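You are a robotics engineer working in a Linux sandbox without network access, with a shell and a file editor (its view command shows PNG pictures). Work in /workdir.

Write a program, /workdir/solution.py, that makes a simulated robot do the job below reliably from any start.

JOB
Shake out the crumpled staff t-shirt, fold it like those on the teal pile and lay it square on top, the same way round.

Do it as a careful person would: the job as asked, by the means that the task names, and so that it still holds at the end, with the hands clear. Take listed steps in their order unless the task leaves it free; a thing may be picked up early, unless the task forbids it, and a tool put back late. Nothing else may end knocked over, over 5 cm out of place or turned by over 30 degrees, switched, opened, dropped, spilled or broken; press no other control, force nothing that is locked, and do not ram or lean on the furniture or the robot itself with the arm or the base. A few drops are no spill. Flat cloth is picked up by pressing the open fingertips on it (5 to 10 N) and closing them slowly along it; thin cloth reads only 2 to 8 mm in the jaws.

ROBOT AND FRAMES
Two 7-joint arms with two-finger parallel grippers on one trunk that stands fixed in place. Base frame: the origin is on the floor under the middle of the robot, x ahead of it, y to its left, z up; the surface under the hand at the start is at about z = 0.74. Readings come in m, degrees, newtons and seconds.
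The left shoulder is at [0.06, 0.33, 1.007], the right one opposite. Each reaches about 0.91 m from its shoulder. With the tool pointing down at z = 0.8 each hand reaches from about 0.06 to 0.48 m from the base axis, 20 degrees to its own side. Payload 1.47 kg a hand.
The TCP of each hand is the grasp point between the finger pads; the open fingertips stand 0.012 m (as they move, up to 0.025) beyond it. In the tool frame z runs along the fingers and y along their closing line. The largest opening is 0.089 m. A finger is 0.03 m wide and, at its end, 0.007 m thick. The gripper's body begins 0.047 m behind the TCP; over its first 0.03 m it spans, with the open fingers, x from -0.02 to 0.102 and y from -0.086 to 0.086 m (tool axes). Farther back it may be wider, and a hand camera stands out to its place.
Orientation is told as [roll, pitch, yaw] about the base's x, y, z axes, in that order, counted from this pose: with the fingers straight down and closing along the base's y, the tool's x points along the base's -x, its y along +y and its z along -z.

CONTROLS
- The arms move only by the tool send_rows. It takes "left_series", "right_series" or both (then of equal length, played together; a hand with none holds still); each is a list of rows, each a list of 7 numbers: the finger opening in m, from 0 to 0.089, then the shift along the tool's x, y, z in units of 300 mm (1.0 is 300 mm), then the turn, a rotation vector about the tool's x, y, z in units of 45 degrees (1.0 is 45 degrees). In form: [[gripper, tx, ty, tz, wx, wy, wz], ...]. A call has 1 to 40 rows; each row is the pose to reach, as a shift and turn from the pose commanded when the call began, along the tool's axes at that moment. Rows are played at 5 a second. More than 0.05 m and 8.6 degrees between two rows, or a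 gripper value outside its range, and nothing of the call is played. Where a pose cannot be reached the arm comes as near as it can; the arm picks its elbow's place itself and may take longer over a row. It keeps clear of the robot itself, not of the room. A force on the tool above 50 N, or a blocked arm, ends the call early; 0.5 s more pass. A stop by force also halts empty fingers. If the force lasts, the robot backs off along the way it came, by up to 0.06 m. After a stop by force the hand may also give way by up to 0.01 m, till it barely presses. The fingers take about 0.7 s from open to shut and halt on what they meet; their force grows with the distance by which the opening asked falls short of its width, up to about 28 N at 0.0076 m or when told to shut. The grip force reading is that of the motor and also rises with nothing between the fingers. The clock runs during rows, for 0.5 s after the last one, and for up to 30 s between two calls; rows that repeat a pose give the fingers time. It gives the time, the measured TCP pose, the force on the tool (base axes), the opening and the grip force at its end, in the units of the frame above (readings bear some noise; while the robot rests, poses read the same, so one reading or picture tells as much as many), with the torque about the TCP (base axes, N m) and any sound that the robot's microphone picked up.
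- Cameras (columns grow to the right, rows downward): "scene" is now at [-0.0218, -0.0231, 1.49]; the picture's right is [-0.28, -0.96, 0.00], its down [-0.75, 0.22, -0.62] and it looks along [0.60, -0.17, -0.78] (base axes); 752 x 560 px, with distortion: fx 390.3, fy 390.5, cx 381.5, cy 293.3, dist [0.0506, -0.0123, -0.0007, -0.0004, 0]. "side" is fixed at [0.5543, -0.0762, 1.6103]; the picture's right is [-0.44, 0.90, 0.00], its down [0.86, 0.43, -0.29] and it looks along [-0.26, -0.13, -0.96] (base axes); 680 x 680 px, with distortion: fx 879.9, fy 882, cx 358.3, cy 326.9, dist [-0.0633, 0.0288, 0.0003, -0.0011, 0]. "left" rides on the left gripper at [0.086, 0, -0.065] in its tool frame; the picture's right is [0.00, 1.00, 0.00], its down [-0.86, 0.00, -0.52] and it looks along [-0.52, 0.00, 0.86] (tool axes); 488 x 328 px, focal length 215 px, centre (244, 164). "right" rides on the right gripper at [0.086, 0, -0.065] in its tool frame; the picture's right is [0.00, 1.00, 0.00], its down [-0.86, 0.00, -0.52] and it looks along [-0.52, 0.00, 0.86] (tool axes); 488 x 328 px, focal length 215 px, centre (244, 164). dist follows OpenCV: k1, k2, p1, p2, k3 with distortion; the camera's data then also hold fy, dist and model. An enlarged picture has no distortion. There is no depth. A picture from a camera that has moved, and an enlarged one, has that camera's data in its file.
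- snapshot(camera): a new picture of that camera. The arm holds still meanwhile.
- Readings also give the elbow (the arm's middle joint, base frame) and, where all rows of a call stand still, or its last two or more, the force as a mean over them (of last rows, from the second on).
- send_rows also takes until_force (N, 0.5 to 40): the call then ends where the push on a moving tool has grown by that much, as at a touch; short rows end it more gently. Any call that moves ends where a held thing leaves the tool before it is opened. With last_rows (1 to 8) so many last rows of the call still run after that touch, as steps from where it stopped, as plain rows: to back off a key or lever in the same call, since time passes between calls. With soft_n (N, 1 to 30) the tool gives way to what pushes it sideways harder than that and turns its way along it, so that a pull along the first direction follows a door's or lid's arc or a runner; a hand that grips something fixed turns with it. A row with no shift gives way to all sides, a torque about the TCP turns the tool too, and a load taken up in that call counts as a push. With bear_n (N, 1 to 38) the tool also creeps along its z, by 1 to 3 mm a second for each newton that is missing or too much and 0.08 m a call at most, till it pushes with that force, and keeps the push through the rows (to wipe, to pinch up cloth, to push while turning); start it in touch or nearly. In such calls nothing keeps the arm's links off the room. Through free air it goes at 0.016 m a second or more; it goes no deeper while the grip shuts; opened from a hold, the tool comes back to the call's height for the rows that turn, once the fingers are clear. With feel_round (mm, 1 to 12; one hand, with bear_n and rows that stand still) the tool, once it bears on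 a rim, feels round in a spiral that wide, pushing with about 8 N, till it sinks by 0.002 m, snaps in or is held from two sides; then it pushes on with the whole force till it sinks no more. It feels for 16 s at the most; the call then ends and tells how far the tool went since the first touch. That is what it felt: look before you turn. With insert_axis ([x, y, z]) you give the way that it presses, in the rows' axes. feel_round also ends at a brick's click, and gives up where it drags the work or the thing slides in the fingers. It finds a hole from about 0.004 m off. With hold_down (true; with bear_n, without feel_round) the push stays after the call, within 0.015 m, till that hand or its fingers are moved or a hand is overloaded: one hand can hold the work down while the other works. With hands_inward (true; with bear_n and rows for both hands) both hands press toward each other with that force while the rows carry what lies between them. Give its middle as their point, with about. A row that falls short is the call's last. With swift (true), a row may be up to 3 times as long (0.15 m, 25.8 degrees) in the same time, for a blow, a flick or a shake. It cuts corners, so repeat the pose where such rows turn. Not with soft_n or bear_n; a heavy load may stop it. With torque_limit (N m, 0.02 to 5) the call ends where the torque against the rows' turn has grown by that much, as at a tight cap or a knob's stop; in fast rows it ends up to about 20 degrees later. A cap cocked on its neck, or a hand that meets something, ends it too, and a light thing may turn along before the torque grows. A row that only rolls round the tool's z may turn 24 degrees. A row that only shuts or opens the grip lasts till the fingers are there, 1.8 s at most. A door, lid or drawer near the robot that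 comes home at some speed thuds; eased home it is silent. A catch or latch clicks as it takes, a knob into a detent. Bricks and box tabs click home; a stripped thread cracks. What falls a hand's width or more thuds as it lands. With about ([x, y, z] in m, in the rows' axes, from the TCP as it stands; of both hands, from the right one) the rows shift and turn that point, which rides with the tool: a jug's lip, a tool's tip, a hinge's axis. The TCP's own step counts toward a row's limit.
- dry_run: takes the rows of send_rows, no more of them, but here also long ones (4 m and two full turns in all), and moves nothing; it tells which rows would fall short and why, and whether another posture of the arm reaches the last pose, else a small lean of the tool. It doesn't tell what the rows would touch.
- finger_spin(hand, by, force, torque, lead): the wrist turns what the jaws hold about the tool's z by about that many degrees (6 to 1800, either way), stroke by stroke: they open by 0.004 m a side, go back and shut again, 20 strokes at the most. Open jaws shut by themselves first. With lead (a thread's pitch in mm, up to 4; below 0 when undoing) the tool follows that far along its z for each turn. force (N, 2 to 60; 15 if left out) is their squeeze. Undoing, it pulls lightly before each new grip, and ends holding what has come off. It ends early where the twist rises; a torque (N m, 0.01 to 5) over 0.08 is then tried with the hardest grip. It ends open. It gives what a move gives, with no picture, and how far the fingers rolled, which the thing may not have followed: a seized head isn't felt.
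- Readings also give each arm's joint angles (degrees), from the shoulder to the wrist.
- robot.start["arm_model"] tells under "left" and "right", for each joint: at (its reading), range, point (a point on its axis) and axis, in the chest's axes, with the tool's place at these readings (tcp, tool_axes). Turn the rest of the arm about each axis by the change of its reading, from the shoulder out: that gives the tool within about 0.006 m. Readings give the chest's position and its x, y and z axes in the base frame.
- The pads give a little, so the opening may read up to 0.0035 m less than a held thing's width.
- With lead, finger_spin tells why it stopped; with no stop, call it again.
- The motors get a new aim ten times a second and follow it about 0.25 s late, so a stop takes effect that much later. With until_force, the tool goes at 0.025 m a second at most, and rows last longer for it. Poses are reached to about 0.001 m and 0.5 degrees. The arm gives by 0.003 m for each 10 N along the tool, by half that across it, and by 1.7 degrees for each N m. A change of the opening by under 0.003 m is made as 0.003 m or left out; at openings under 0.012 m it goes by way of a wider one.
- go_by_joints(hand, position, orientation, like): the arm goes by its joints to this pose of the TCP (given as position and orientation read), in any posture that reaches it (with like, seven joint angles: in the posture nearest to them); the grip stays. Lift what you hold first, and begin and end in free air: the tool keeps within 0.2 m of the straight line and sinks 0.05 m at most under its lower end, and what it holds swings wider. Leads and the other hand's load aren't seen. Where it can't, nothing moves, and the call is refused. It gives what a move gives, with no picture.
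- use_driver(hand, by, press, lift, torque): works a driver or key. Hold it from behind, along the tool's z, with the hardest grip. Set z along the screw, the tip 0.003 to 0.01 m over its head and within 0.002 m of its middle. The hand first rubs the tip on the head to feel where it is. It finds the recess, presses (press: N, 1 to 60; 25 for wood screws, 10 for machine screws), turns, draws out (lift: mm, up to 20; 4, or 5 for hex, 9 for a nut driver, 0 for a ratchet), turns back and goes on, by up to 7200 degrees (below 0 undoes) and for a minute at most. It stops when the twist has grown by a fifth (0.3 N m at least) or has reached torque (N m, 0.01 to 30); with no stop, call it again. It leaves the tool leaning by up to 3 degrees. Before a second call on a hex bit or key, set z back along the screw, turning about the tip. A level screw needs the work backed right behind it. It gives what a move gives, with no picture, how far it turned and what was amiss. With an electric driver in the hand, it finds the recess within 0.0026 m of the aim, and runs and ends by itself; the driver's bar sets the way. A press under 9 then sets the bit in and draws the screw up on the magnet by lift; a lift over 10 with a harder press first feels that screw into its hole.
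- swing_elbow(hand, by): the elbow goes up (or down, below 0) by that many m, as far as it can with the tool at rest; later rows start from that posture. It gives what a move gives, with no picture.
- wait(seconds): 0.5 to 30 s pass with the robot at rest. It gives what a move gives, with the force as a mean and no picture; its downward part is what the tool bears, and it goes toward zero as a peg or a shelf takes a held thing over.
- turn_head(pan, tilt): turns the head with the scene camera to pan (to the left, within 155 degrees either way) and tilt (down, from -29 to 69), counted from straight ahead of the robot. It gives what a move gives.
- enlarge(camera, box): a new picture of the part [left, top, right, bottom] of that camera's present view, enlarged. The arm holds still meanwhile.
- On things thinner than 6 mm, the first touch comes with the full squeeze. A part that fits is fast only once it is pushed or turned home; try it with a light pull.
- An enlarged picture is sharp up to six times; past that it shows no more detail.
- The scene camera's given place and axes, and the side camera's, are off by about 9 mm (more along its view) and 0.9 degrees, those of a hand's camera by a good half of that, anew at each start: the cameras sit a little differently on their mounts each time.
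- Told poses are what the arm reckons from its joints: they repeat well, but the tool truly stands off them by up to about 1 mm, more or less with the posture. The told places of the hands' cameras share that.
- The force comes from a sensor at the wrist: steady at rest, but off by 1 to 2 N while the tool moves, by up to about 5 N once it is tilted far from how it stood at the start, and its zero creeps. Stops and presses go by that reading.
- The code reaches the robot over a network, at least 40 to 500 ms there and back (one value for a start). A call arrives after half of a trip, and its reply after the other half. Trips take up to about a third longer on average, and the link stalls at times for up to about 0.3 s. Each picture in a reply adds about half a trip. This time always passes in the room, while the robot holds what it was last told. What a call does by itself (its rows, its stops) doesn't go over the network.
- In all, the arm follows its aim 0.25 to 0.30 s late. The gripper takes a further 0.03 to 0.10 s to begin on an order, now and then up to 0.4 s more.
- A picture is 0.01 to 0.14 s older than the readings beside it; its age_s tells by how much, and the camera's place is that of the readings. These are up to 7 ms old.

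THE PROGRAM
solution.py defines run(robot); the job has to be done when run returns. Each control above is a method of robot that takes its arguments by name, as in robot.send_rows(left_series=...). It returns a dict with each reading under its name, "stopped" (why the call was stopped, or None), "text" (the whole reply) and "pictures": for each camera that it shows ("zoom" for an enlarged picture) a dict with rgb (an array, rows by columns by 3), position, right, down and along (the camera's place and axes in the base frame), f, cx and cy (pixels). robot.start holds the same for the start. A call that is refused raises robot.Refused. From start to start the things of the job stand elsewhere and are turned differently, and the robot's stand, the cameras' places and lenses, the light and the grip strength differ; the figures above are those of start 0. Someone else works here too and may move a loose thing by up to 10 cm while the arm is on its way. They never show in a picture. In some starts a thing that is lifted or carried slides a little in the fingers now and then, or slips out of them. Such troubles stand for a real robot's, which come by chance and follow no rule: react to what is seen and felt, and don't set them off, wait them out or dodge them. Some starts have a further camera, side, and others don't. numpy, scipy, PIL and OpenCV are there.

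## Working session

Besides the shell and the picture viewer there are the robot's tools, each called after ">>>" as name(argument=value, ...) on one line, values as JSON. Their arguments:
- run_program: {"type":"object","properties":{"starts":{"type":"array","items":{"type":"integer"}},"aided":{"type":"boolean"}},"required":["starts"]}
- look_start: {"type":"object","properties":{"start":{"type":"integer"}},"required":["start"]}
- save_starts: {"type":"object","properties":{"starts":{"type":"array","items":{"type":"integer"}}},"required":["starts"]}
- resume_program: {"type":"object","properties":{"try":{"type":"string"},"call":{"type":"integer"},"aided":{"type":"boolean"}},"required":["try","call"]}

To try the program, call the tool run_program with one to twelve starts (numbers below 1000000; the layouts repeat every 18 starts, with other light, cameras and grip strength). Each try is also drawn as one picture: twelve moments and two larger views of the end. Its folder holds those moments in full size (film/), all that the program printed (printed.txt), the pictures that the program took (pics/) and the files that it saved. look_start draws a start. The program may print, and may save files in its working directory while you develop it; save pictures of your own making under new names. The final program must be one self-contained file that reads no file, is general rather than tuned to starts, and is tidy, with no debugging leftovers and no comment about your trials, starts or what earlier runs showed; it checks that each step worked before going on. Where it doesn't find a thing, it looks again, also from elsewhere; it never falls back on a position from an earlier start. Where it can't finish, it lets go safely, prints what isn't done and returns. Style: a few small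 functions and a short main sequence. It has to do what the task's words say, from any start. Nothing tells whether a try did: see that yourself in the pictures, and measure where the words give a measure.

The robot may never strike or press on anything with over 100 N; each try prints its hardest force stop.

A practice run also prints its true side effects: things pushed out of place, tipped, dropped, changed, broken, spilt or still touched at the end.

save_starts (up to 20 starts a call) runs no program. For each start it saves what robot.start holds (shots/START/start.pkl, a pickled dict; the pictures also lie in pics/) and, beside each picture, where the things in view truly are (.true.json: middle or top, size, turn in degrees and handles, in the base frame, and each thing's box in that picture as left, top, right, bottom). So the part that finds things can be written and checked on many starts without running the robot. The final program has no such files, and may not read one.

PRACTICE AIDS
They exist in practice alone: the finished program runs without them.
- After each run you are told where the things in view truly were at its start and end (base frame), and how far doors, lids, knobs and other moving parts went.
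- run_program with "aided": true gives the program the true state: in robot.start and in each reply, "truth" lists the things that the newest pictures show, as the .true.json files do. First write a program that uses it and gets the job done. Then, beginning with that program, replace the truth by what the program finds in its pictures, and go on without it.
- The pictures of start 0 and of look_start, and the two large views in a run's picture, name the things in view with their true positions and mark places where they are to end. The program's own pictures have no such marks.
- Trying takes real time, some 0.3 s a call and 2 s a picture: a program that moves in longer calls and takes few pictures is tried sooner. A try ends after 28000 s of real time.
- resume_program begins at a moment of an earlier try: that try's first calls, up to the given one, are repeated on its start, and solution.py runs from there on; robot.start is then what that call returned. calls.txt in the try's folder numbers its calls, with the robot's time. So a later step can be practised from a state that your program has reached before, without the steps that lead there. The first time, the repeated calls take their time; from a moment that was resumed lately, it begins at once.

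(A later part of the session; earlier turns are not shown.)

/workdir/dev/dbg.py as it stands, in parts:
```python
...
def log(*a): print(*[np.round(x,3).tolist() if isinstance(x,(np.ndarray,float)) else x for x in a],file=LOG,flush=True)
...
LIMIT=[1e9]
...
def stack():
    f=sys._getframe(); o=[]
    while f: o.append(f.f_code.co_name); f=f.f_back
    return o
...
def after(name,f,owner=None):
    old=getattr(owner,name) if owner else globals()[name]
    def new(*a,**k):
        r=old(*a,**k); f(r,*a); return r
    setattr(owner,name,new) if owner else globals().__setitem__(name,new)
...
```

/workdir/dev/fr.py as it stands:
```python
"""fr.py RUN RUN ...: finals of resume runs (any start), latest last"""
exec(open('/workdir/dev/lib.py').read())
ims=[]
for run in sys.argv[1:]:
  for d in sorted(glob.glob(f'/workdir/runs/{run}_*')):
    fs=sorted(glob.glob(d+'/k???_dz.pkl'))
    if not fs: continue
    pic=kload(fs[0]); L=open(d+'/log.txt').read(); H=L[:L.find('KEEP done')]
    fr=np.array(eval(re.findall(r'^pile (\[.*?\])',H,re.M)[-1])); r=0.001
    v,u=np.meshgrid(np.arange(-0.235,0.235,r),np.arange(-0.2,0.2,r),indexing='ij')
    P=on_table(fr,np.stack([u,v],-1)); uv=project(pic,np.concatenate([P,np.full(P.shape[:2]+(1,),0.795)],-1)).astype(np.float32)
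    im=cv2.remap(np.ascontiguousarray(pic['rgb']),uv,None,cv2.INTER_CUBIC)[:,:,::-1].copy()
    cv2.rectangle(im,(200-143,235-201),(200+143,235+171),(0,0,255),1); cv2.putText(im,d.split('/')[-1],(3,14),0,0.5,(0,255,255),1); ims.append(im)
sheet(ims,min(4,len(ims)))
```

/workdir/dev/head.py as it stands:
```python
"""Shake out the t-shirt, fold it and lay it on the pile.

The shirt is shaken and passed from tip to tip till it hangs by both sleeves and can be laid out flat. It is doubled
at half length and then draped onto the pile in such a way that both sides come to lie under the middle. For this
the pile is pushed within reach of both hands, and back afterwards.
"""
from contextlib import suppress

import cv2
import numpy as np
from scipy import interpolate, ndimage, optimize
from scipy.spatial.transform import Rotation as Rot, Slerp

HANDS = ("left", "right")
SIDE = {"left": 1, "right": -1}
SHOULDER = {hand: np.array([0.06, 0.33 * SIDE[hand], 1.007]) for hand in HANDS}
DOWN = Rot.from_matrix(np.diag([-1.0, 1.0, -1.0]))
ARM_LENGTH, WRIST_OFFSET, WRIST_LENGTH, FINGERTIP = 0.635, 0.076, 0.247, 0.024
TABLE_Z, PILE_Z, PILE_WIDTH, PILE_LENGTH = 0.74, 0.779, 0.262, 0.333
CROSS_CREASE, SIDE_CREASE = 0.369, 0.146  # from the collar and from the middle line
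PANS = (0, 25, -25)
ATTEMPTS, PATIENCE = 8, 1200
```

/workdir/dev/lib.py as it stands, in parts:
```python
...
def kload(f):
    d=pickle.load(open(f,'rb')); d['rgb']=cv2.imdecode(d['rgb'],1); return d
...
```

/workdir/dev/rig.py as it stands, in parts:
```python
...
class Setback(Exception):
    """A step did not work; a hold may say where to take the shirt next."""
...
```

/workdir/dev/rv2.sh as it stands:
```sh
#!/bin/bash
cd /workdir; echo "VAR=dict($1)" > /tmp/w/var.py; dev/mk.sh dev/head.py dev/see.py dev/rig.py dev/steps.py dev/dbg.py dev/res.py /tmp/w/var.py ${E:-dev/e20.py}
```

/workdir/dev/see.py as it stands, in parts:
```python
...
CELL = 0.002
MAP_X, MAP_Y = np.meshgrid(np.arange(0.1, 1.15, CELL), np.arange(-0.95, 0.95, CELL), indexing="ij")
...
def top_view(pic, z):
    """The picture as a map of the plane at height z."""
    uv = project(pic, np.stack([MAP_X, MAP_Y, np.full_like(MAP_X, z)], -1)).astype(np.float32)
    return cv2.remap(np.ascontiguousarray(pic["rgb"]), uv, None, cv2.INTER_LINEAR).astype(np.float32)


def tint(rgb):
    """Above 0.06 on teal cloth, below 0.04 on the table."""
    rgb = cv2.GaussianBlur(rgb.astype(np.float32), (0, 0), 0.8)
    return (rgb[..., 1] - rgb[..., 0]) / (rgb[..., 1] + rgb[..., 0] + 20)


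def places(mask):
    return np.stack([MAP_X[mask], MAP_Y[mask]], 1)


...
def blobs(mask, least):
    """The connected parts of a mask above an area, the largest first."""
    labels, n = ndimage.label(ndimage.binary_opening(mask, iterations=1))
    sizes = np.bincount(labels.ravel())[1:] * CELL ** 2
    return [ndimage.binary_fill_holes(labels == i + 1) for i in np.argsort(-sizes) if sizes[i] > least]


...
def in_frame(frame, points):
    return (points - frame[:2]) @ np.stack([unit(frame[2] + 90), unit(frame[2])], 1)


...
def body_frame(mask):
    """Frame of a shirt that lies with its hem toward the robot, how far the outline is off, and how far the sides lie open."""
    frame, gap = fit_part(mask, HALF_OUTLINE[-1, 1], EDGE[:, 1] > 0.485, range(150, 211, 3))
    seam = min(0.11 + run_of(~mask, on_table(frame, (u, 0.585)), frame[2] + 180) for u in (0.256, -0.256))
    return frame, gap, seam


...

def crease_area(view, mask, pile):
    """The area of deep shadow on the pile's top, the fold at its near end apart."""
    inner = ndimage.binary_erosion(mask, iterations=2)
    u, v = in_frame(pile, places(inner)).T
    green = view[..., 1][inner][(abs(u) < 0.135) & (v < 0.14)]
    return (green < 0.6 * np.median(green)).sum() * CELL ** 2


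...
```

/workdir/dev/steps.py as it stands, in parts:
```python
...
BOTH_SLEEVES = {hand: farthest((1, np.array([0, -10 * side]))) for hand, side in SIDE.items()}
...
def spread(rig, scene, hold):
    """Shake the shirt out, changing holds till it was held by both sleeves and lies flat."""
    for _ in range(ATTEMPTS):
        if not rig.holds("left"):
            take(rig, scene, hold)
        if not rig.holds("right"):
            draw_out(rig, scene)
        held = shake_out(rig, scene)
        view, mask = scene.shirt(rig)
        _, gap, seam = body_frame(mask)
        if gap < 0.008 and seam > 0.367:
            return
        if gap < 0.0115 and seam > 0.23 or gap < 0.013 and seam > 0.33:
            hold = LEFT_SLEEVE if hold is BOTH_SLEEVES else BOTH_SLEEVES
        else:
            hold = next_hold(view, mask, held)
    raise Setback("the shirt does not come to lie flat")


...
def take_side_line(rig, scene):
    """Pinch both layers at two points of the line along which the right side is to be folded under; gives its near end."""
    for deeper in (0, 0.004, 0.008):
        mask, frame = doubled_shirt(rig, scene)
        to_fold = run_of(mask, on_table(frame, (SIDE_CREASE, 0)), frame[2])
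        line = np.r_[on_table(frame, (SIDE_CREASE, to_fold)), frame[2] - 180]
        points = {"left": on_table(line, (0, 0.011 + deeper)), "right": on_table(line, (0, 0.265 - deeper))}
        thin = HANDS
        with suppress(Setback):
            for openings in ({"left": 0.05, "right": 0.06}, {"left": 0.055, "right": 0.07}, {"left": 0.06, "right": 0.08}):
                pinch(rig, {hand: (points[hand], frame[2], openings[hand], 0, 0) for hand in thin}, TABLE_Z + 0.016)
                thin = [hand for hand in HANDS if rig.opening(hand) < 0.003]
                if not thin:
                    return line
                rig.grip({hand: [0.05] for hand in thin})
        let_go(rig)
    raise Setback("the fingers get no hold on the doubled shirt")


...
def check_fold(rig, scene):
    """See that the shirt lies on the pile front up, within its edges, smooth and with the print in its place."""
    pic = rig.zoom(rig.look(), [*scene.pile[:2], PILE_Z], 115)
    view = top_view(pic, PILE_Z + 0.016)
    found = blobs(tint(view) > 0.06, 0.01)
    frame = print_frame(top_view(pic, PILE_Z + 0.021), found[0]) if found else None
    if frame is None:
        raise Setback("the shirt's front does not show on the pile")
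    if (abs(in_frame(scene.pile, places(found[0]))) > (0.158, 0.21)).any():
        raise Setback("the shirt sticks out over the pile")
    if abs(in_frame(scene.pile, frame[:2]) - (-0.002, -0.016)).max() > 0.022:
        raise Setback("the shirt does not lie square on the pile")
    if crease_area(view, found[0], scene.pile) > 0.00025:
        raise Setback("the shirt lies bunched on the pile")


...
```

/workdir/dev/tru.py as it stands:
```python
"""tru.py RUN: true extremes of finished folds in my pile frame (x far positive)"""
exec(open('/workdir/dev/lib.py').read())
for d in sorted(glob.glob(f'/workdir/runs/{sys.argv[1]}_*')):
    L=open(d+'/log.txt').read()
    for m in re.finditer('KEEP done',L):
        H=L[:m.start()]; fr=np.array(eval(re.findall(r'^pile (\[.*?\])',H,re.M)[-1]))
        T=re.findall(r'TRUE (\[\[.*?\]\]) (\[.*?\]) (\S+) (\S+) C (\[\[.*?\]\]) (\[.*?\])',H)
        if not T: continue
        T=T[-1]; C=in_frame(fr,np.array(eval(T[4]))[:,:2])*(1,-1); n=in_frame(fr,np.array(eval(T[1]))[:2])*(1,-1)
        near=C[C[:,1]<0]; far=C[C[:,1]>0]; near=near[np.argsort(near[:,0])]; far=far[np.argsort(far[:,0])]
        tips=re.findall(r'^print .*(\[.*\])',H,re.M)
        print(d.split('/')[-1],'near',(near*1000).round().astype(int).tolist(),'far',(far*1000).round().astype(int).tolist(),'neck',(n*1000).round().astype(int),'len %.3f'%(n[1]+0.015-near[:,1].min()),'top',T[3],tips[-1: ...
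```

```bash
cd /workdir; cat > /tmp/w/wr2.py <<'E'
exec(open('/workdir/dev/lib.py').read())
rows=[]
for d in sorted(glob.glob('/workdir/runs/02[2-9]_*')+glob.glob('/workdir/runs/030_*')+glob.glob('/workdir/runs/018_*')):
  if not glob.glob(d+'/log.txt'): continue
  L=open(d+'/log.txt').read()
  for f,m in zip(sorted(glob.glob(d+'/k???_dz.pkl')),re.finditer('KEEP done',L)):
    pic=kload(f); fr=np.array(eval(re.findall(r'^pile (\[.*?\])',L[:m.start()],re.M)[-1]))
    v=top_view(pic,0.795); mask=blobs(tint(v)>0.06,0.01)[0]
    g=v[...,1]; uv=in_frame(fr,np.stack([MAP_X,MAP_Y],-1))
    inner=ndimage.binary_erosion(mask,iterations=2)&(abs(uv[...,0])<0.135)&(uv[...,1]<0.14)
    r=g[inner]/np.median(g[inner]); a=[round((r<t).sum()*CELL**2*1e4,1) for t in (0.6,0.65,0.7)]
    rows.append((a[2],d[-12:],np.array(a).tolist()))
for r in sorted(rows)[-22:]: print(r[1:])
E
python3 /tmp/w/wr2.py
```

```text
('024_start198', [0.0, 0.2, 0.7])
('018_start160', [0.0, 0.0, 1.0])
('029_start212', [0.5, 0.6, 1.1])
('022_start166', [0.0, 0.3, 1.2])
('022_start168', [0.3, 0.7, 1.4])
('018_start144', [0.0, 0.1, 2.4])
('018_start161', [0.9, 1.8, 3.4])
('018_start159', [4.0, 4.6, 5.8])
('018_start151', [4.3, 5.4, 6.5])
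('025_start199', [4.6, 5.2, 7.0])
('022_start163', [5.0, 5.7, 7.1])
('018_start154', [5.3, 6.1, 7.4])
('018_start152', [3.5, 5.6, 7.6])
('018_start148', [4.2, 6.2, 7.8])
('030_start212', [5.3, 7.4, 11.1])
('018_start153', [5.4, 8.0, 12.1])
('022_start165', [9.7, 11.3, 13.7])
('028_start199', [9.8, 12.8, 16.2])
('018_start150', [7.5, 11.2, 16.5])
('027_start212', [16.6, 18.9, 21.7])
('026_start212', [20.7, 22.2, 24.2])
('023_start184', [27.1, 30.6, 33.8])
```

```bash
cd /workdir; python3 - <<'E'
def rep(a,b):
    global s
    assert s.count(a)==1,a
    s=s.replace(a,b)
s=open('dev/see.py').read()
rep('''def crease_area(view, mask, pile):
    """The area of deep shadow on the pile's top, the fold at its near end apart."""
    inner = ndimage.binary_erosion(mask, iterations=2)
    u, v = in_frame(pile, places(inner)).T
    green = view[..., 1][inner][(abs(u) < 0.135) & (v < 0.14)]
    return (green < 0.6 * np.median(green)).sum() * CELL ** 2
''','''def crease_area(view, mask, frame, half_width, first, last):
    """The area of deep shadow on the cloth within a rectangle in a frame."""
    inner = ndimage.binary_erosion(mask, iterations=2)
    u, v = in_frame(frame, places(inner)).T
    green = view[..., 1][inner][(abs(u) < half_width) & (v > first) & (v < last)]
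    return (green < 0.7 * np.median(green)).sum() * CELL ** 2
''')
open('dev/see.py','w').write(s)
s=open('dev/steps.py').read()
rep("crease_area(view, found[0], scene.pile) > 0.00025","crease_area(view, found[0], scene.pile, 0.135, -0.21, 0.14) > 0.00045")
rep('''        _, gap, seam = body_frame(mask)
        if gap < 0.008 and seam > 0.367:
            return
''','''        frame, gap, seam = body_frame(mask)
        if gap < 0.008 and seam > 0.367 and (hold is BOTH_SLEEVES or crease_area(view, mask, frame, 0.21, 0.42, 0.67) < 0.001):
            return
''')
rep("0.265 - deeper","0.265")
open('dev/steps.py','w').write(s)
E
cat > dev/e22.py <<'E'
after("crease_area",lambda r,*a:log("crease",r*1e4))
_cf=check_fold; FORCE=[]
def check_fold(rig,scene):
    _cf(rig,scene)
    if FORCE: FORCE.clear(); raise Setback('forced')
def setup(robot): LIMIT[0]=800; FORCE[:]=[1]
E
dev/mk.sh dev/head.py dev/see.py dev/rig.py dev/steps.py; (cd /tmp/w && python3 t.py "[1]" f); dev/mk.sh dev/head.py dev/see.py dev/rig.py dev/steps.py dev/dbg.py dev/e22.py
```

```text
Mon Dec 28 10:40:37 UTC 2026
The shirt lies folded on the pile.
1 353.6 {}
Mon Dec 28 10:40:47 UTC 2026
```

>>> run_program(starts=[216,218,219,221,222,224,226,228,229,230,231,233], aided=true)

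```text
start 216: the program ran to its end; ended at 562 s after 206 calls; force stops 0; side effects: none; picture: runs/031_start216/film.png
truly, at the start (base frame, m): teal staff t-shirt middle [0.521, -0.181, 0.782], its own corners (two of the hem, then the upper outer ends) [[0.524, -0.118, 0.742], [0.443, -0.135, 0.741], [0.524, -0.253, 0.741], [0.488, -0.032, 0.741]], the middle of its top edge [0.547, -0.191, 0.747], 13% lying open; folded teal t-shirt middle [0.475, -0.574, 0.769], turned -89.0 degrees; folded teal t-shirt middle [0.481, -0.582, 0.749], turned -91.0 degrees
truly, at the end (base frame, m): teal staff t-shirt middle [0.449, -0.591, 0.79], its own corners (two of the hem, then the upper outer ends) [[0.586, -0.551, 0.781], [0.567, -0.625, 0.781], [0.493, -0.558, 0.792], [0.515, -0.646, 0.78]], the middle of its top edge [0.637, -0.596, 0.781], 30% lying open; folded teal t-shirt middle [0.471, -0.588, 0.769], turned -90.0 degrees; folded teal t-shirt middle [0.477, -0.587, 0.749], turned -91.0 degrees
The shirt lies folded on the pile.

start 218: the program ran to its end; ended at 836 s after 278 calls; force stops 0; side effects: none; picture: runs/031_start218/film.png
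truly, at the start (base frame, m): teal staff t-shirt middle [0.503, -0.037, 0.782], its own corners (two of the hem, then the upper outer ends) [[0.492, 0.025, 0.742], [0.417, -0.007, 0.741], [0.52, -0.107, 0.741], [0.44, 0.103, 0.741]], the middle of its top edge [0.53, -0.041, 0.748], 13% lying open; folded teal t-shirt middle [0.475, -0.524, 0.769], turned -89.0 degrees; folded teal t-shirt middle [0.481, -0.532, 0.749], turned -91.0 degrees
truly, at the end (base frame, m): teal staff t-shirt middle [0.699, 0.047, 0.747], its own corners (two of the hem, then the upper outer ends) [[0.377, 0.286, 0.742], [0.409, -0.19, 0.748], [0.805, -0.31, 0.747], [0.817, 0.388, 0.749]], the middle of its top edge [0.704, 0.036, 0.746], 67% lying open; folded teal t-shirt middle [0.469, -0.528, 0.769], turned -90.0 degrees; folded teal t-shirt middle [0.476, -0.527, 0.749], turned -91.0 degrees
EXC TimeUp()

start 219: the program ran to its end; ended at 599 s after 204 calls; force stops 0; side effects: none; picture: runs/031_start219/film.png
truly, at the start (base frame, m): teal staff t-shirt middle [0.511, -0.049, 0.782], its own corners (two of the hem, then the upper outer ends) [[0.499, 0.013, 0.742], [0.424, -0.022, 0.741], [0.53, -0.118, 0.741], [0.445, 0.09, 0.741]], the middle of its top edge [0.539, -0.052, 0.748], 13% lying open
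truly, at the end (base frame, m): teal staff t-shirt middle [0.445, -0.478, 0.791], its own corners (two of the hem, then the upper outer ends) [[0.588, -0.477, 0.781], [0.589, -0.537, 0.781], [0.486, -0.465, 0.798], [0.525, -0.54, 0.786]], the middle of its top edge [0.624, -0.488, 0.781], 29% lying open; folded teal t-shirt middle [0.471, -0.478, 0.769], turned -90.0 degrees; folded teal t-shirt middle [0.478, -0.478, 0.749], turned -91.0 degrees
The shirt lies folded on the pile.

start 221: the program ran to its end; ended at 684 s after 224 calls; force stops 0; side effects: none; picture: runs/031_start221/film.png
truly, at the start (base frame, m): teal staff t-shirt middle [0.495, 0.028, 0.782], its own corners (two of the hem, then the upper outer ends) [[0.47, 0.086, 0.742], [0.404, 0.037, 0.741], [0.528, -0.036, 0.741], [0.401, 0.15, 0.741]], the middle of its top edge [0.522, 0.031, 0.748], 13% lying open; folded teal t-shirt middle [0.425, -0.424, 0.769], turned -89.0 degrees
truly, at the end (base frame, m): teal staff t-shirt middle [0.413, -0.43, 0.79], its own corners (two of the hem, then the upper outer ends) [[0.547, -0.398, 0.781], [0.528, -0.484, 0.792], [0.449, -0.41, 0.794], [0.487, -0.487, 0.78]], the middle of its top edge [0.603, -0.445, 0.781], 30% lying open; folded teal t-shirt middle [0.431, -0.43, 0.769], turned -90.0 degrees; folded teal t-shirt middle [0.438, -0.429, 0.749], turned -91.0 degrees
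The shirt lies folded on the pile.

start 222: the program ran to its end; ended at 845 s after 296 calls; force stops 0; side effects: none; picture: runs/031_start222/film.png
truly, at the start (base frame, m): teal staff t-shirt middle [0.416, 0.263, 0.782], its own corners (two of the hem, then the upper outer ends) [[0.39, 0.32, 0.742], [0.325, 0.269, 0.741], [0.452, 0.2, 0.741], [0.319, 0.382, 0.741]], the middle of its top edge [0.444, 0.267, 0.748], 13% lying open; folded teal t-shirt middle [0.425, -0.224, 0.769], turned -89.0 degrees; folded teal t-shirt middle [0.431, -0.232, 0.749], turned -91.0 degrees
truly, at the end (base frame, m): teal staff t-shirt middle [0.662, 0.227, 0.747], its own corners (two of the hem, then the upper outer ends) [[0.337, 0.486, 0.742], [0.34, 0.0, 0.742], [0.802, -0.101, 0.748], [0.809, 0.549, 0.746]], the middle of its top edge [0.71, 0.194, 0.757], 72% lying open
EXC TimeUp()

start 224: the program ran to its end; ended at 730 s after 240 calls; force stops 0; side effects: none; picture: runs/031_start224/film.png
truly, at the start (base frame, m): teal staff t-shirt middle [0.634, -0.169, 0.782], its own corners (two of the hem, then the upper outer ends) [[0.621, -0.107, 0.742], [0.547, -0.143, 0.741], [0.655, -0.238, 0.741], [0.565, -0.032, 0.741]], the middle of its top edge [0.662, -0.171, 0.748], 13% lying open; folded teal t-shirt middle [0.575, -0.574, 0.769], turned -89.0 degrees; folded teal t-shirt middle [0.581, -0.582, 0.749], turned -91.0 degrees
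truly, at the end (base frame, m): teal staff t-shirt middle [0.553, -0.583, 0.791], its own corners (two of the hem, then the upper outer ends) [[0.703, -0.562, 0.781], [0.679, -0.637, 0.781], [0.592, -0.588, 0.805], [0.63, -0.648, 0.78]], the middle of its top edge [0.736, -0.593, 0.781], 28% lying open
The shirt lies folded on the pile.

start 226: the program ran to its end; ended at 801 s after 260 calls; force stops 0; side effects: shirt pile was pushed out of place; picture: runs/031_start226/film.png
truly, at the start (base frame, m): teal staff t-shirt middle [0.464, 0.168, 0.782], its own corners (two of the hem, then the upper outer ends) [[0.467, 0.231, 0.742], [0.386, 0.214, 0.741], [0.467, 0.096, 0.741], [0.432, 0.317, 0.741]], the middle of its top edge [0.49, 0.158, 0.748], 13% lying open; folded teal t-shirt middle [0.425, -0.324, 0.769], turned -89.0 degrees; folded teal t-shirt middle [0.431, -0.332, 0.749], turned -91.0 degrees
truly, at the end (base frame, m): teal staff t-shirt middle [0.422, -0.179, 0.791], its own corners (two of the hem, then the upper outer ends) [[0.564, -0.146, 0.781], [0.53, -0.242, 0.795], [0.46, -0.153, 0.799], [0.505, -0.236, 0.784]], the middle of its top edge [0.603, -0.184, 0.781], 29% lying open
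EXC TimeUp()

start 228: the program ran to its end; ended at 814 s after 280 calls; force stops 0; side effects: none; picture: runs/031_start228/film.png
truly, at the start (base frame, m): teal staff t-shirt middle [0.654, -0.165, 0.782], its own corners (two of the hem, then the upper outer ends) [[0.649, -0.102, 0.742], [0.57, -0.128, 0.741], [0.664, -0.236, 0.741], [0.604, -0.02, 0.741]], the middle of its top edge [0.68, -0.171, 0.748], 13% lying open; folded teal t-shirt middle [0.625, -0.624, 0.769], turned -89.0 degrees; folded teal t-shirt middle [0.631, -0.632, 0.749], turned -91.0 degrees
truly, at the end (base frame, m): teal staff t-shirt middle [0.573, 0.149, 0.746], its own corners (two of the hem, then the upper outer ends) [[0.723, 0.397, 0.742], [0.727, -0.088, 0.742], [0.572, -0.097, 0.741], [0.639, 0.401, 0.742]], the middle of its top edge [0.754, 0.144, 0.742], 49% lying open
EXC TimeUp()

start 229: the program ran to its end; ended at 811 s after 250 calls; force stops 0; side effects: shirt pile was pushed out of place; picture: runs/031_start229/film.png
truly, at the start (base frame, m): teal staff t-shirt middle [0.557, -0.032, 0.782], its own corners (two of the hem, then the upper outer ends) [[0.527, 0.024, 0.742], [0.466, -0.033, 0.741], [0.597, -0.092, 0.741], [0.451, 0.079, 0.741]], the middle of its top edge [0.584, -0.026, 0.748], 13% lying open; folded teal t-shirt middle [0.525, -0.474, 0.769], turned -89.0 degrees
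truly, at the end (base frame, m): teal staff t-shirt middle [0.478, 0.223, 0.747], its own corners (two of the hem, then the upper outer ends) [[0.549, 0.432, 0.742], [0.571, 0.032, 0.742], [0.492, -0.052, 0.741], [0.518, 0.504, 0.741]], the middle of its top edge [0.678, 0.207, 0.742], 54% lying open
EXC TimeUp()

start 230: the program ran to its end; ended at 677 s after 232 calls; force stops 0; side effects: none; picture: runs/031_start230/film.png
truly, at the start (base frame, m): teal staff t-shirt middle [0.562, -0.162, 0.782], its own corners (two of the hem, then the upper outer ends) [[0.549, -0.1, 0.742], [0.475, -0.136, 0.741], [0.583, -0.231, 0.741], [0.493, -0.025, 0.741]], the middle of its top edge [0.59, -0.164, 0.747], 13% lying open; folded teal t-shirt middle [0.525, -0.524, 0.769], turned -89.0 degrees; folded teal t-shirt middle [0.531, -0.532, 0.749], turned -91.0 degrees
truly, at the end (base frame, m): teal staff t-shirt middle [0.496, -0.542, 0.79], its own corners (two of the hem, then the upper outer ends) [[0.634, -0.505, 0.781], [0.625, -0.595, 0.781], [0.56, -0.508, 0.789], [0.561, -0.601, 0.78]], the middle of its top edge [0.679, -0.537, 0.781], 30% lying open
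The shirt lies folded on the pile.

start 231: the program ran to its end; ended at 677 s after 234 calls; force stops 0; side effects: none; picture: runs/031_start231/film.png
truly, at the start (base frame, m): teal staff t-shirt middle [0.597, -0.154, 0.782], its own corners (two of the hem, then the upper outer ends) [[0.558, -0.104, 0.742], [0.507, -0.169, 0.741], [0.645, -0.207, 0.741], [0.475, -0.061, 0.741]], the middle of its top edge [0.623, -0.144, 0.747], 13% lying open; folded teal t-shirt middle [0.575, -0.524, 0.769], turned -89.0 degrees
truly, at the end (base frame, m): teal staff t-shirt middle [0.548, -0.529, 0.79], its own corners (two of the hem, then the upper outer ends) [[0.702, -0.477, 0.781], [0.67, -0.572, 0.785], [0.609, -0.489, 0.788], [0.607, -0.583, 0.78]], the middle of its top edge [0.732, -0.53, 0.781], 30% lying open
The shirt lies folded on the pile.

start 233: the program ran to its end; ended at 830 s after 290 calls; force stops 0; side effects: staff shirt is still touched; picture: runs/031_start233/film.png
truly, at the start (base frame, m): teal staff t-shirt middle [0.632, -0.175, 0.782], its own corners (two of the hem, then the upper outer ends) [[0.635, -0.112, 0.742], [0.554, -0.129, 0.741], [0.635, -0.248, 0.741], [0.6, -0.026, 0.741]], the middle of its top edge [0.658, -0.185, 0.748], 13% lying open; folded teal t-shirt middle [0.575, -0.574, 0.769], turned -89.0 degrees
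truly, at the end (base frame, m): teal staff t-shirt middle [0.515, 0.127, 0.766], its own corners (two of the hem, then the upper outer ends) [[0.496, 0.428, 0.903], [0.431, 0.178, 0.764], [0.531, -0.166, 0.744], [0.477, 0.116, 0.741]], the middle of its top edge [0.505, -0.057, 0.745], 26% lying open
EXC TimeUp()
```

```bash
cd /workdir; dev/mk.sh dev/head.py dev/see.py dev/rig.py dev/steps.py; for d in runs/031_start*; do echo "== $d"; grep "^span\|^hem\|^missed\|^SETB\|^next\|^print\|^flaw\|^GOOD\|^crease" $d/log.txt | cut -c1-130 | uniq | sed "s/^hem \[.*\] /hem /; s/'//g" | tr '\n' ';' ; echo; done; python3 dev/tru.py 031; python3 dev/fr.py 031
```

```text
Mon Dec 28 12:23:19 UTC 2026
== runs/031_start216
span 0.659;hem 0.004 0.376;crease 0.0;hem 0.004 0.374;print 0.164 [0.187, 0.19] 1.642;print 0.164 [0.185, 0.19] 1.642;flaw [-0.005, -0.004] 2.829 [-0.146, 0.143, -0.194, 0.181];crease 0.56;GOOD;SETBACK forced;SETBACK the shirt is not in view;missed the left hand holds no cloth;span 0.653;hem 0.015 0.114;next {right: farthest, left: pointed};span 0.641;hem 0.004 0.382;crease 0.0;hem 0.004 0.382;print 0.182 [0.178, 0.18] 2.784;flaw [-0.009, -0.015] 4.448 [-0.148, 0.148, -0.195, 0.189];crease 0.52;GOOD;
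== runs/031_start218
span 0.671;hem 0.003 0.412;crease 0.0;hem 0.003 0.412;print 0.186 [0.189, 0.19] 1.642;print 0.186 [0.189, 0.19] 1.284;flaw [-0.009, -0.019] 1.157 [-0.154, 0.144, -0.192, 0.19];crease 0.32;GOOD;SETBACK forced;SETBACK the shirt is not in view;missed the left hand holds no cloth;span 0.646;hem 0.014 0.124;next {left: farthest};SETBACK the left hand holds no cloth;span 0.721;hem 0.017 0.11;next {left: pointed};span 0.665;hem 0.016 0.11;next {left: farthest};span 0.692;hem 0.019 0.11;next {left: pointed};span 0.728;hem 0.015 0.11;next {left: pointed};span 0.784;hem 0.014 0.124;next {right: farthest, left: pointed};span 0.689;
== runs/031_start219
span 0.675;hem 0.004 0.391;crease 0.0;hem 0.004 0.391;print 0.183 [0.173, 0.184] 0.068;print 0.182 [0.175, 0.184] 0.068;flaw [-0.001, -0.017] -0.79 [-0.151, 0.138, -0.193, 0.189];crease 0.6;GOOD;SETBACK forced;SETBACK the shirt is not in view;missed the left hand holds no cloth;span 0.706;hem 0.014 0.12;next {right: farthest, left: pointed};span 0.693;hem 0.005 0.374;crease 0.0;hem 0.005 0.375;print 0.17 [0.184, 0.182] -0.5;flaw [-0.01, -0.003] -1.5 [-0.146, 0.144, -0.19, 0.176];crease 0.28;GOOD;
== runs/031_start221
span 0.738;hem 0.013 0.122;next {left: farthest, right: pointed};span 0.705;hem 0.004 0.398;crease 0.0;hem 0.004 0.397;print 0.18 [0.184, 0.19] 1.716;print 0.18 [0.184, 0.191] 1.716;flaw [-0.006, -0.007] -2.342 [-0.15, 0.144, -0.192, 0.188];crease 0.32;GOOD;SETBACK forced;SETBACK the shirt is not in view;missed the left hand holds no cloth;span 0.642;hem 0.014 0.11;next {right: farthest, left: pointed};span 0.683;hem 0.003 0.394;crease 0.0;hem 0.003 0.394;print 0.183 [0.19, 0.189] 1.0;print 0.184 [0.192, 0.188] 1.5;flaw [-0.005, -0.019] -0.053 [-0.15, 0.138, -0.193, 0.19];crease 0.84;GOOD;
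== runs/031_start222
span 0.672;hem 0.004 0.414;crease 0.0;hem 0.004 0.412;print 0.181 [0.192, 0.184] 1.5;print 0.181 [0.192, 0.185] 0.5;flaw [-0.008, -0.006] 0.606 [-0.148, 0.146, -0.19, 0.183];crease 7.76;SETBACK the shirt lies bunched on the pile;SETBACK the shirt is not in view;missed the left hand holds no cloth;span 0.738;hem 0.015 0.11;next {left: pointed};span 0.774;hem 0.016 0.146;next {left: farthest, right: pointed};span 0.667;hem 0.003 0.415;crease 0.0;hem 0.003 0.416;print 0.178 [0.196, 0.194] -0.932;flaw [-0.008, -0.008] -1.052 [-0.147, 0.141, -0.189, 0.187];crease 1.0;GOOD;SETBACK forced;SETBACK the shirt is not in view;missed the left hand holds no cloth;span 0.75;hem 0.014 0.122;next {right: farthest, left: pointed};span 0.605;
== runs/031_start224
span 0.675;hem 0.004 0.386;crease 0.0;hem 0.004 0.384;print 0.184 [0.185, 0.186] -1.0;print 0.184 [0.185, 0.188] -1.0;flaw [-0.002, -0.013] 1.605 [-0.148, 0.147, -0.197, 0.185];crease 0.08;GOOD;SETBACK forced;SETBACK the shirt is not in view;missed the left hand holds no cloth;span 0.633;hem 0.014 0.11;next {left: farthest};span 0.718;hem 0.015 0.116;next {left: pointed};span 0.793;hem 0.015 0.129;next {left: farthest, right: pointed};span 0.677;hem 0.002 0.399;crease 0.0;hem 0.002 0.399;print 0.176 [0.193, 0.194] -1.716;print 0.176 [0.192, 0.193] -1.716;flaw [-0.011, -0.014] -2.889 [-0.146, 0.142, -0.197, 0.187];crease 0.0;GOOD;
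== runs/031_start226
span 0.679;hem 0.005 0.388;crease 1.16;hem 0.005 0.388;print 0.179 [0.184, 0.184] 3.716;print 0.179 [0.184, 0.183] 4.395;flaw [-0.004, -0.006] 5.21 [-0.151, 0.144, -0.192, 0.194];crease 0.64;GOOD;SETBACK forced;SETBACK the shirt is not in view;missed the left hand holds no cloth;span 0.596;hem 0.013 0.11;next {left: farthest};span 0.703;hem 0.014 0.117;next {left: farthest, right: pointed};span 0.696;hem 0.003 0.39;crease 0.0;hem 0.003 0.39;print none 0;SETBACK the doubled shirt does not show its front;span 0.766;hem 0.015 0.15;next {left: farthest, right: pointed};span 0.615;hem 0.006 0.405;crease 2.84;hem 0.006 0.403;print 0.182 [0.188, 0.19] -2.358;
== runs/031_start228
span 0.655;hem 0.014 0.123;next {left: farthest};span 0.72;hem 0.014 0.19;next {left: farthest, right: pointed};span 0.694;hem 0.002 0.413;crease 0.04;hem 0.002 0.413;print 0.178 [0.186, 0.188] 3.432;print 0.178 [0.186, 0.187] 3.432;flaw [-0.002, -0.012] 4.71 [-0.148, 0.151, -0.198, 0.182];crease 0.2;GOOD;SETBACK forced;SETBACK the shirt is not in view;missed the robot refused go_by_joints: it found no way there; nothing moved;span 0.618;hem 0.013 0.11;next {left: pointed};span 0.734;hem 0.015 0.11;next {left: farthest};span 0.602;hem 0.018 0.11;next {left: pointed};span 0.752;hem 0.014 0.11;next {right: farthest, left: pointed};span 0.535;hem 0.005 0.38;crease 30.28;span 0.7;hem 0.004 0.403;hem 0.004 0.402;
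== runs/031_start229
span 0.764;hem 0.015 0.188;next {left: farthest, right: pointed};span 0.682;hem 0.008 0.399;crease 0.0;hem 0.008 0.399;print 0.186 [0.182, 0.188] -0.716;print 0.185 [0.181, 0.188] -0.716;flaw [-0.005, -0.012] 2.052 [-0.145, 0.146, -0.195, 0.186];crease 0.08;GOOD;SETBACK forced;SETBACK the shirt is not in view;missed the left hand holds no cloth;span 0.669;hem 0.014 0.11;next ANY;span 0.671;hem 0.012 0.11;next ANY;span 0.761;hem 0.013 0.168;next {left: pointed};span 0.668;hem 0.007 0.258;span 0.7;hem 0.006 0.371;hem 0.006 0.37;print 0.195 [0.17, 0.176] -3.358;
== runs/031_start230
span 0.685;hem 0.005 0.404;crease 0.0;hem 0.005 0.402;print 0.178 [0.18, 0.183] -0.216;flaw [-0.007, -0.0] 0.658 [-0.146, 0.15, -0.192, 0.179];crease 0.08;GOOD;SETBACK forced;SETBACK the shirt is not in view;span 0.581;hem 0.018 0.11;next {left: pointed};span 0.755;hem 0.015 0.197;next {left: pointed};span 0.779;hem 0.016 0.184;next {left: farthest, right: pointed};span 0.66;hem 0.003 0.399;crease 0.0;hem 0.003 0.399;print 0.182 [0.185, 0.19] -0.552;print 0.182 [0.184, 0.188] -0.284;flaw [-0.006, -0.009] 2.722 [-0.145, 0.144, -0.192, 0.188];crease 0.08;GOOD;
== runs/031_start231
span 0.696;hem 0.016 0.216;next {left: farthest, right: pointed};span 0.646;hem 0.004 0.395;crease 0.0;hem 0.004 0.394;print 0.18 [0.179, 0.183] 1.432;flaw [-0.006, -0.006] 5.211 [-0.146, 0.136, -0.199, 0.174];crease 0.2;GOOD;SETBACK forced;SETBACK the shirt is not in view;span 0.631;hem 0.018 0.11;next {left: pointed};span 0.64;hem 0.016 0.23;next {left: pointed};span 0.689;hem 0.003 0.41;crease 0.0;hem 0.003 0.41;print 0.182 [0.186, 0.186] 1.858;flaw [-0.007, -0.01] 1.5 [-0.148, 0.144, -0.197, 0.183];crease 0.12;GOOD;
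== runs/031_start233
span 0.617;hem 0.007 0.414;crease 1.16;hem 0.007 0.414;print 0.183 [0.171, 0.178] -0.216;print 0.184 [0.17, 0.177] -0.216;flaw [-0.004, -0.02] -1.447 [-0.148, 0.144, -0.199, 0.19];crease 13.72;SETBACK the shirt lies bunched on the pile;SETBACK the shirt is not in view;span 0.67;hem 0.018 0.11;next {left: farthest};span 0.755;hem 0.013 0.115;next {left: pointed};span 0.74;hem 0.016 0.208;next {left: farthest, right: pointed};span 0.671;hem 0.003 0.391;crease 0.0;hem 0.003 0.391;print 0.173 [0.181, 0.186] 0.216;print 0.173 [0.182, 0.186] 0.716;flaw [-0.004, -0.004] 3.394 [-0.147, 0.141, -0.197, 0.174];crease 0.0;GOOD;SETBACK forced;SETBACK the shirt is not in view;missed the left hand holds no cloth;missed the robot refused go_by_joints: it found no way there; nothing moved;span 0.463;hem 0.015 0.11;next ANY;
031_start216 near [[-130, -165], [136, -169]] far [[-145, 159], [140, 151]] neck [ -1 170] len 0.354 top 0.819 ['[0.185, 0.19]']
031_start216 near [[-137, -175], [141, -170]] far [[-147, 160], [136, 161]] neck [ -6 176] len 0.366 top 0.818 ['[0.178, 0.18]']
031_start218 near [[-141, -170], [134, -168]] far [[-151, 172], [135, 170]] neck [ -9 186] len 0.371 top 0.815 ['[0.189, 0.19]']
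031_start219 near [[-144, -168], [133, -173]] far [[-151, 157], [135, 169]] neck [  4 182] len 0.370 top 0.815 ['[0.175, 0.184]']
031_start219 near [[-129, -170], [137, -169]] far [[-149, 159], [137, 148]] neck [  0 170] len 0.355 top 0.823 ['[0.184, 0.182]']
031_start221 near [[-137, -162], [131, -169]] far [[-149, 165], [140, 164]] neck [ -4 179] len 0.363 top 0.817 ['[0.184, 0.191]']
031_start221 near [[-138, -163], [133, -166]] far [[-151, 165], [142, 166]] neck [  7 185] len 0.366 top 0.816 ['[0.192, 0.188]']
031_start222 near [[-136, -175], [134, -171]] far [[-139, 155], [130, 161]] neck [-16 175] len 0.365 top 0.821 ['[0.192, 0.185]']
031_start222 near [[-134, -174], [131, -174]] far [[-143, 165], [141, 154]] neck [ -2 179] len 0.368 top 0.815 ['[0.196, 0.194]']
031_start224 near [[-134, -178], [138, -176]] far [[-141, 161], [143, 155]] neck [  0 176] len 0.369 top 0.818 ['[0.185, 0.188]']
031_start224 near [[-132, -163], [129, -167]] far [[-143, 175], [143, 150]] neck [  1 181] len 0.363 top 0.816 ['[0.192, 0.193]']
031_start226 near [[-138, -169], [135, -169]] far [[-150, 157], [142, 164]] neck [ -9 180] len 0.365 top 0.818 ['[0.184, 0.183]']
031_start228 near [[-121, -171], [141, -165]] far [[-145, 168], [137, 167]] neck [ -6 178] len 0.365 top 0.816 ['[0.186, 0.187]']
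031_start229 near [[-135, -166], [142, -165]] far [[-144, 175], [146, 163]] neck [ -1 184] len 0.365 top 0.811 ['[0.181, 0.188]']
031_start230 near [[-137, -177], [129, -175]] far [[-146, 163], [144, 157]] neck [ -1 175] len 0.367 top 0.813 ['[0.18, 0.183]']
031_start230 near [[-131, -172], [125, -174]] far [[-145, 168], [143, 165]] neck [-15 172] len 0.360 top 0.814 ['[0.184, 0.188]']
031_start231 near [[-121, -190], [133, -169]] far [[-140, 157], [135, 157]] neck [-29 169] len 0.374 top 0.817 ['[0.179, 0.183]']
031_start231 near [[-139, -167], [135, -169]] far [[-143, 168], [147, 162]] neck [ -5 181] len 0.365 top 0.812 ['[0.186, 0.186]']
031_start233 near [[-130, -179], [137, -177]] far [[-131, 155], [128, 168]] neck [ -3 168] len 0.362 top 0.824 ['[0.17, 0.177]']
031_start233 near [[-136, -170], [137, -170]] far [[-142, 157], [138, 155]] neck [  0 170] len 0.355 top 0.814 ['[0.182, 0.186]']
```

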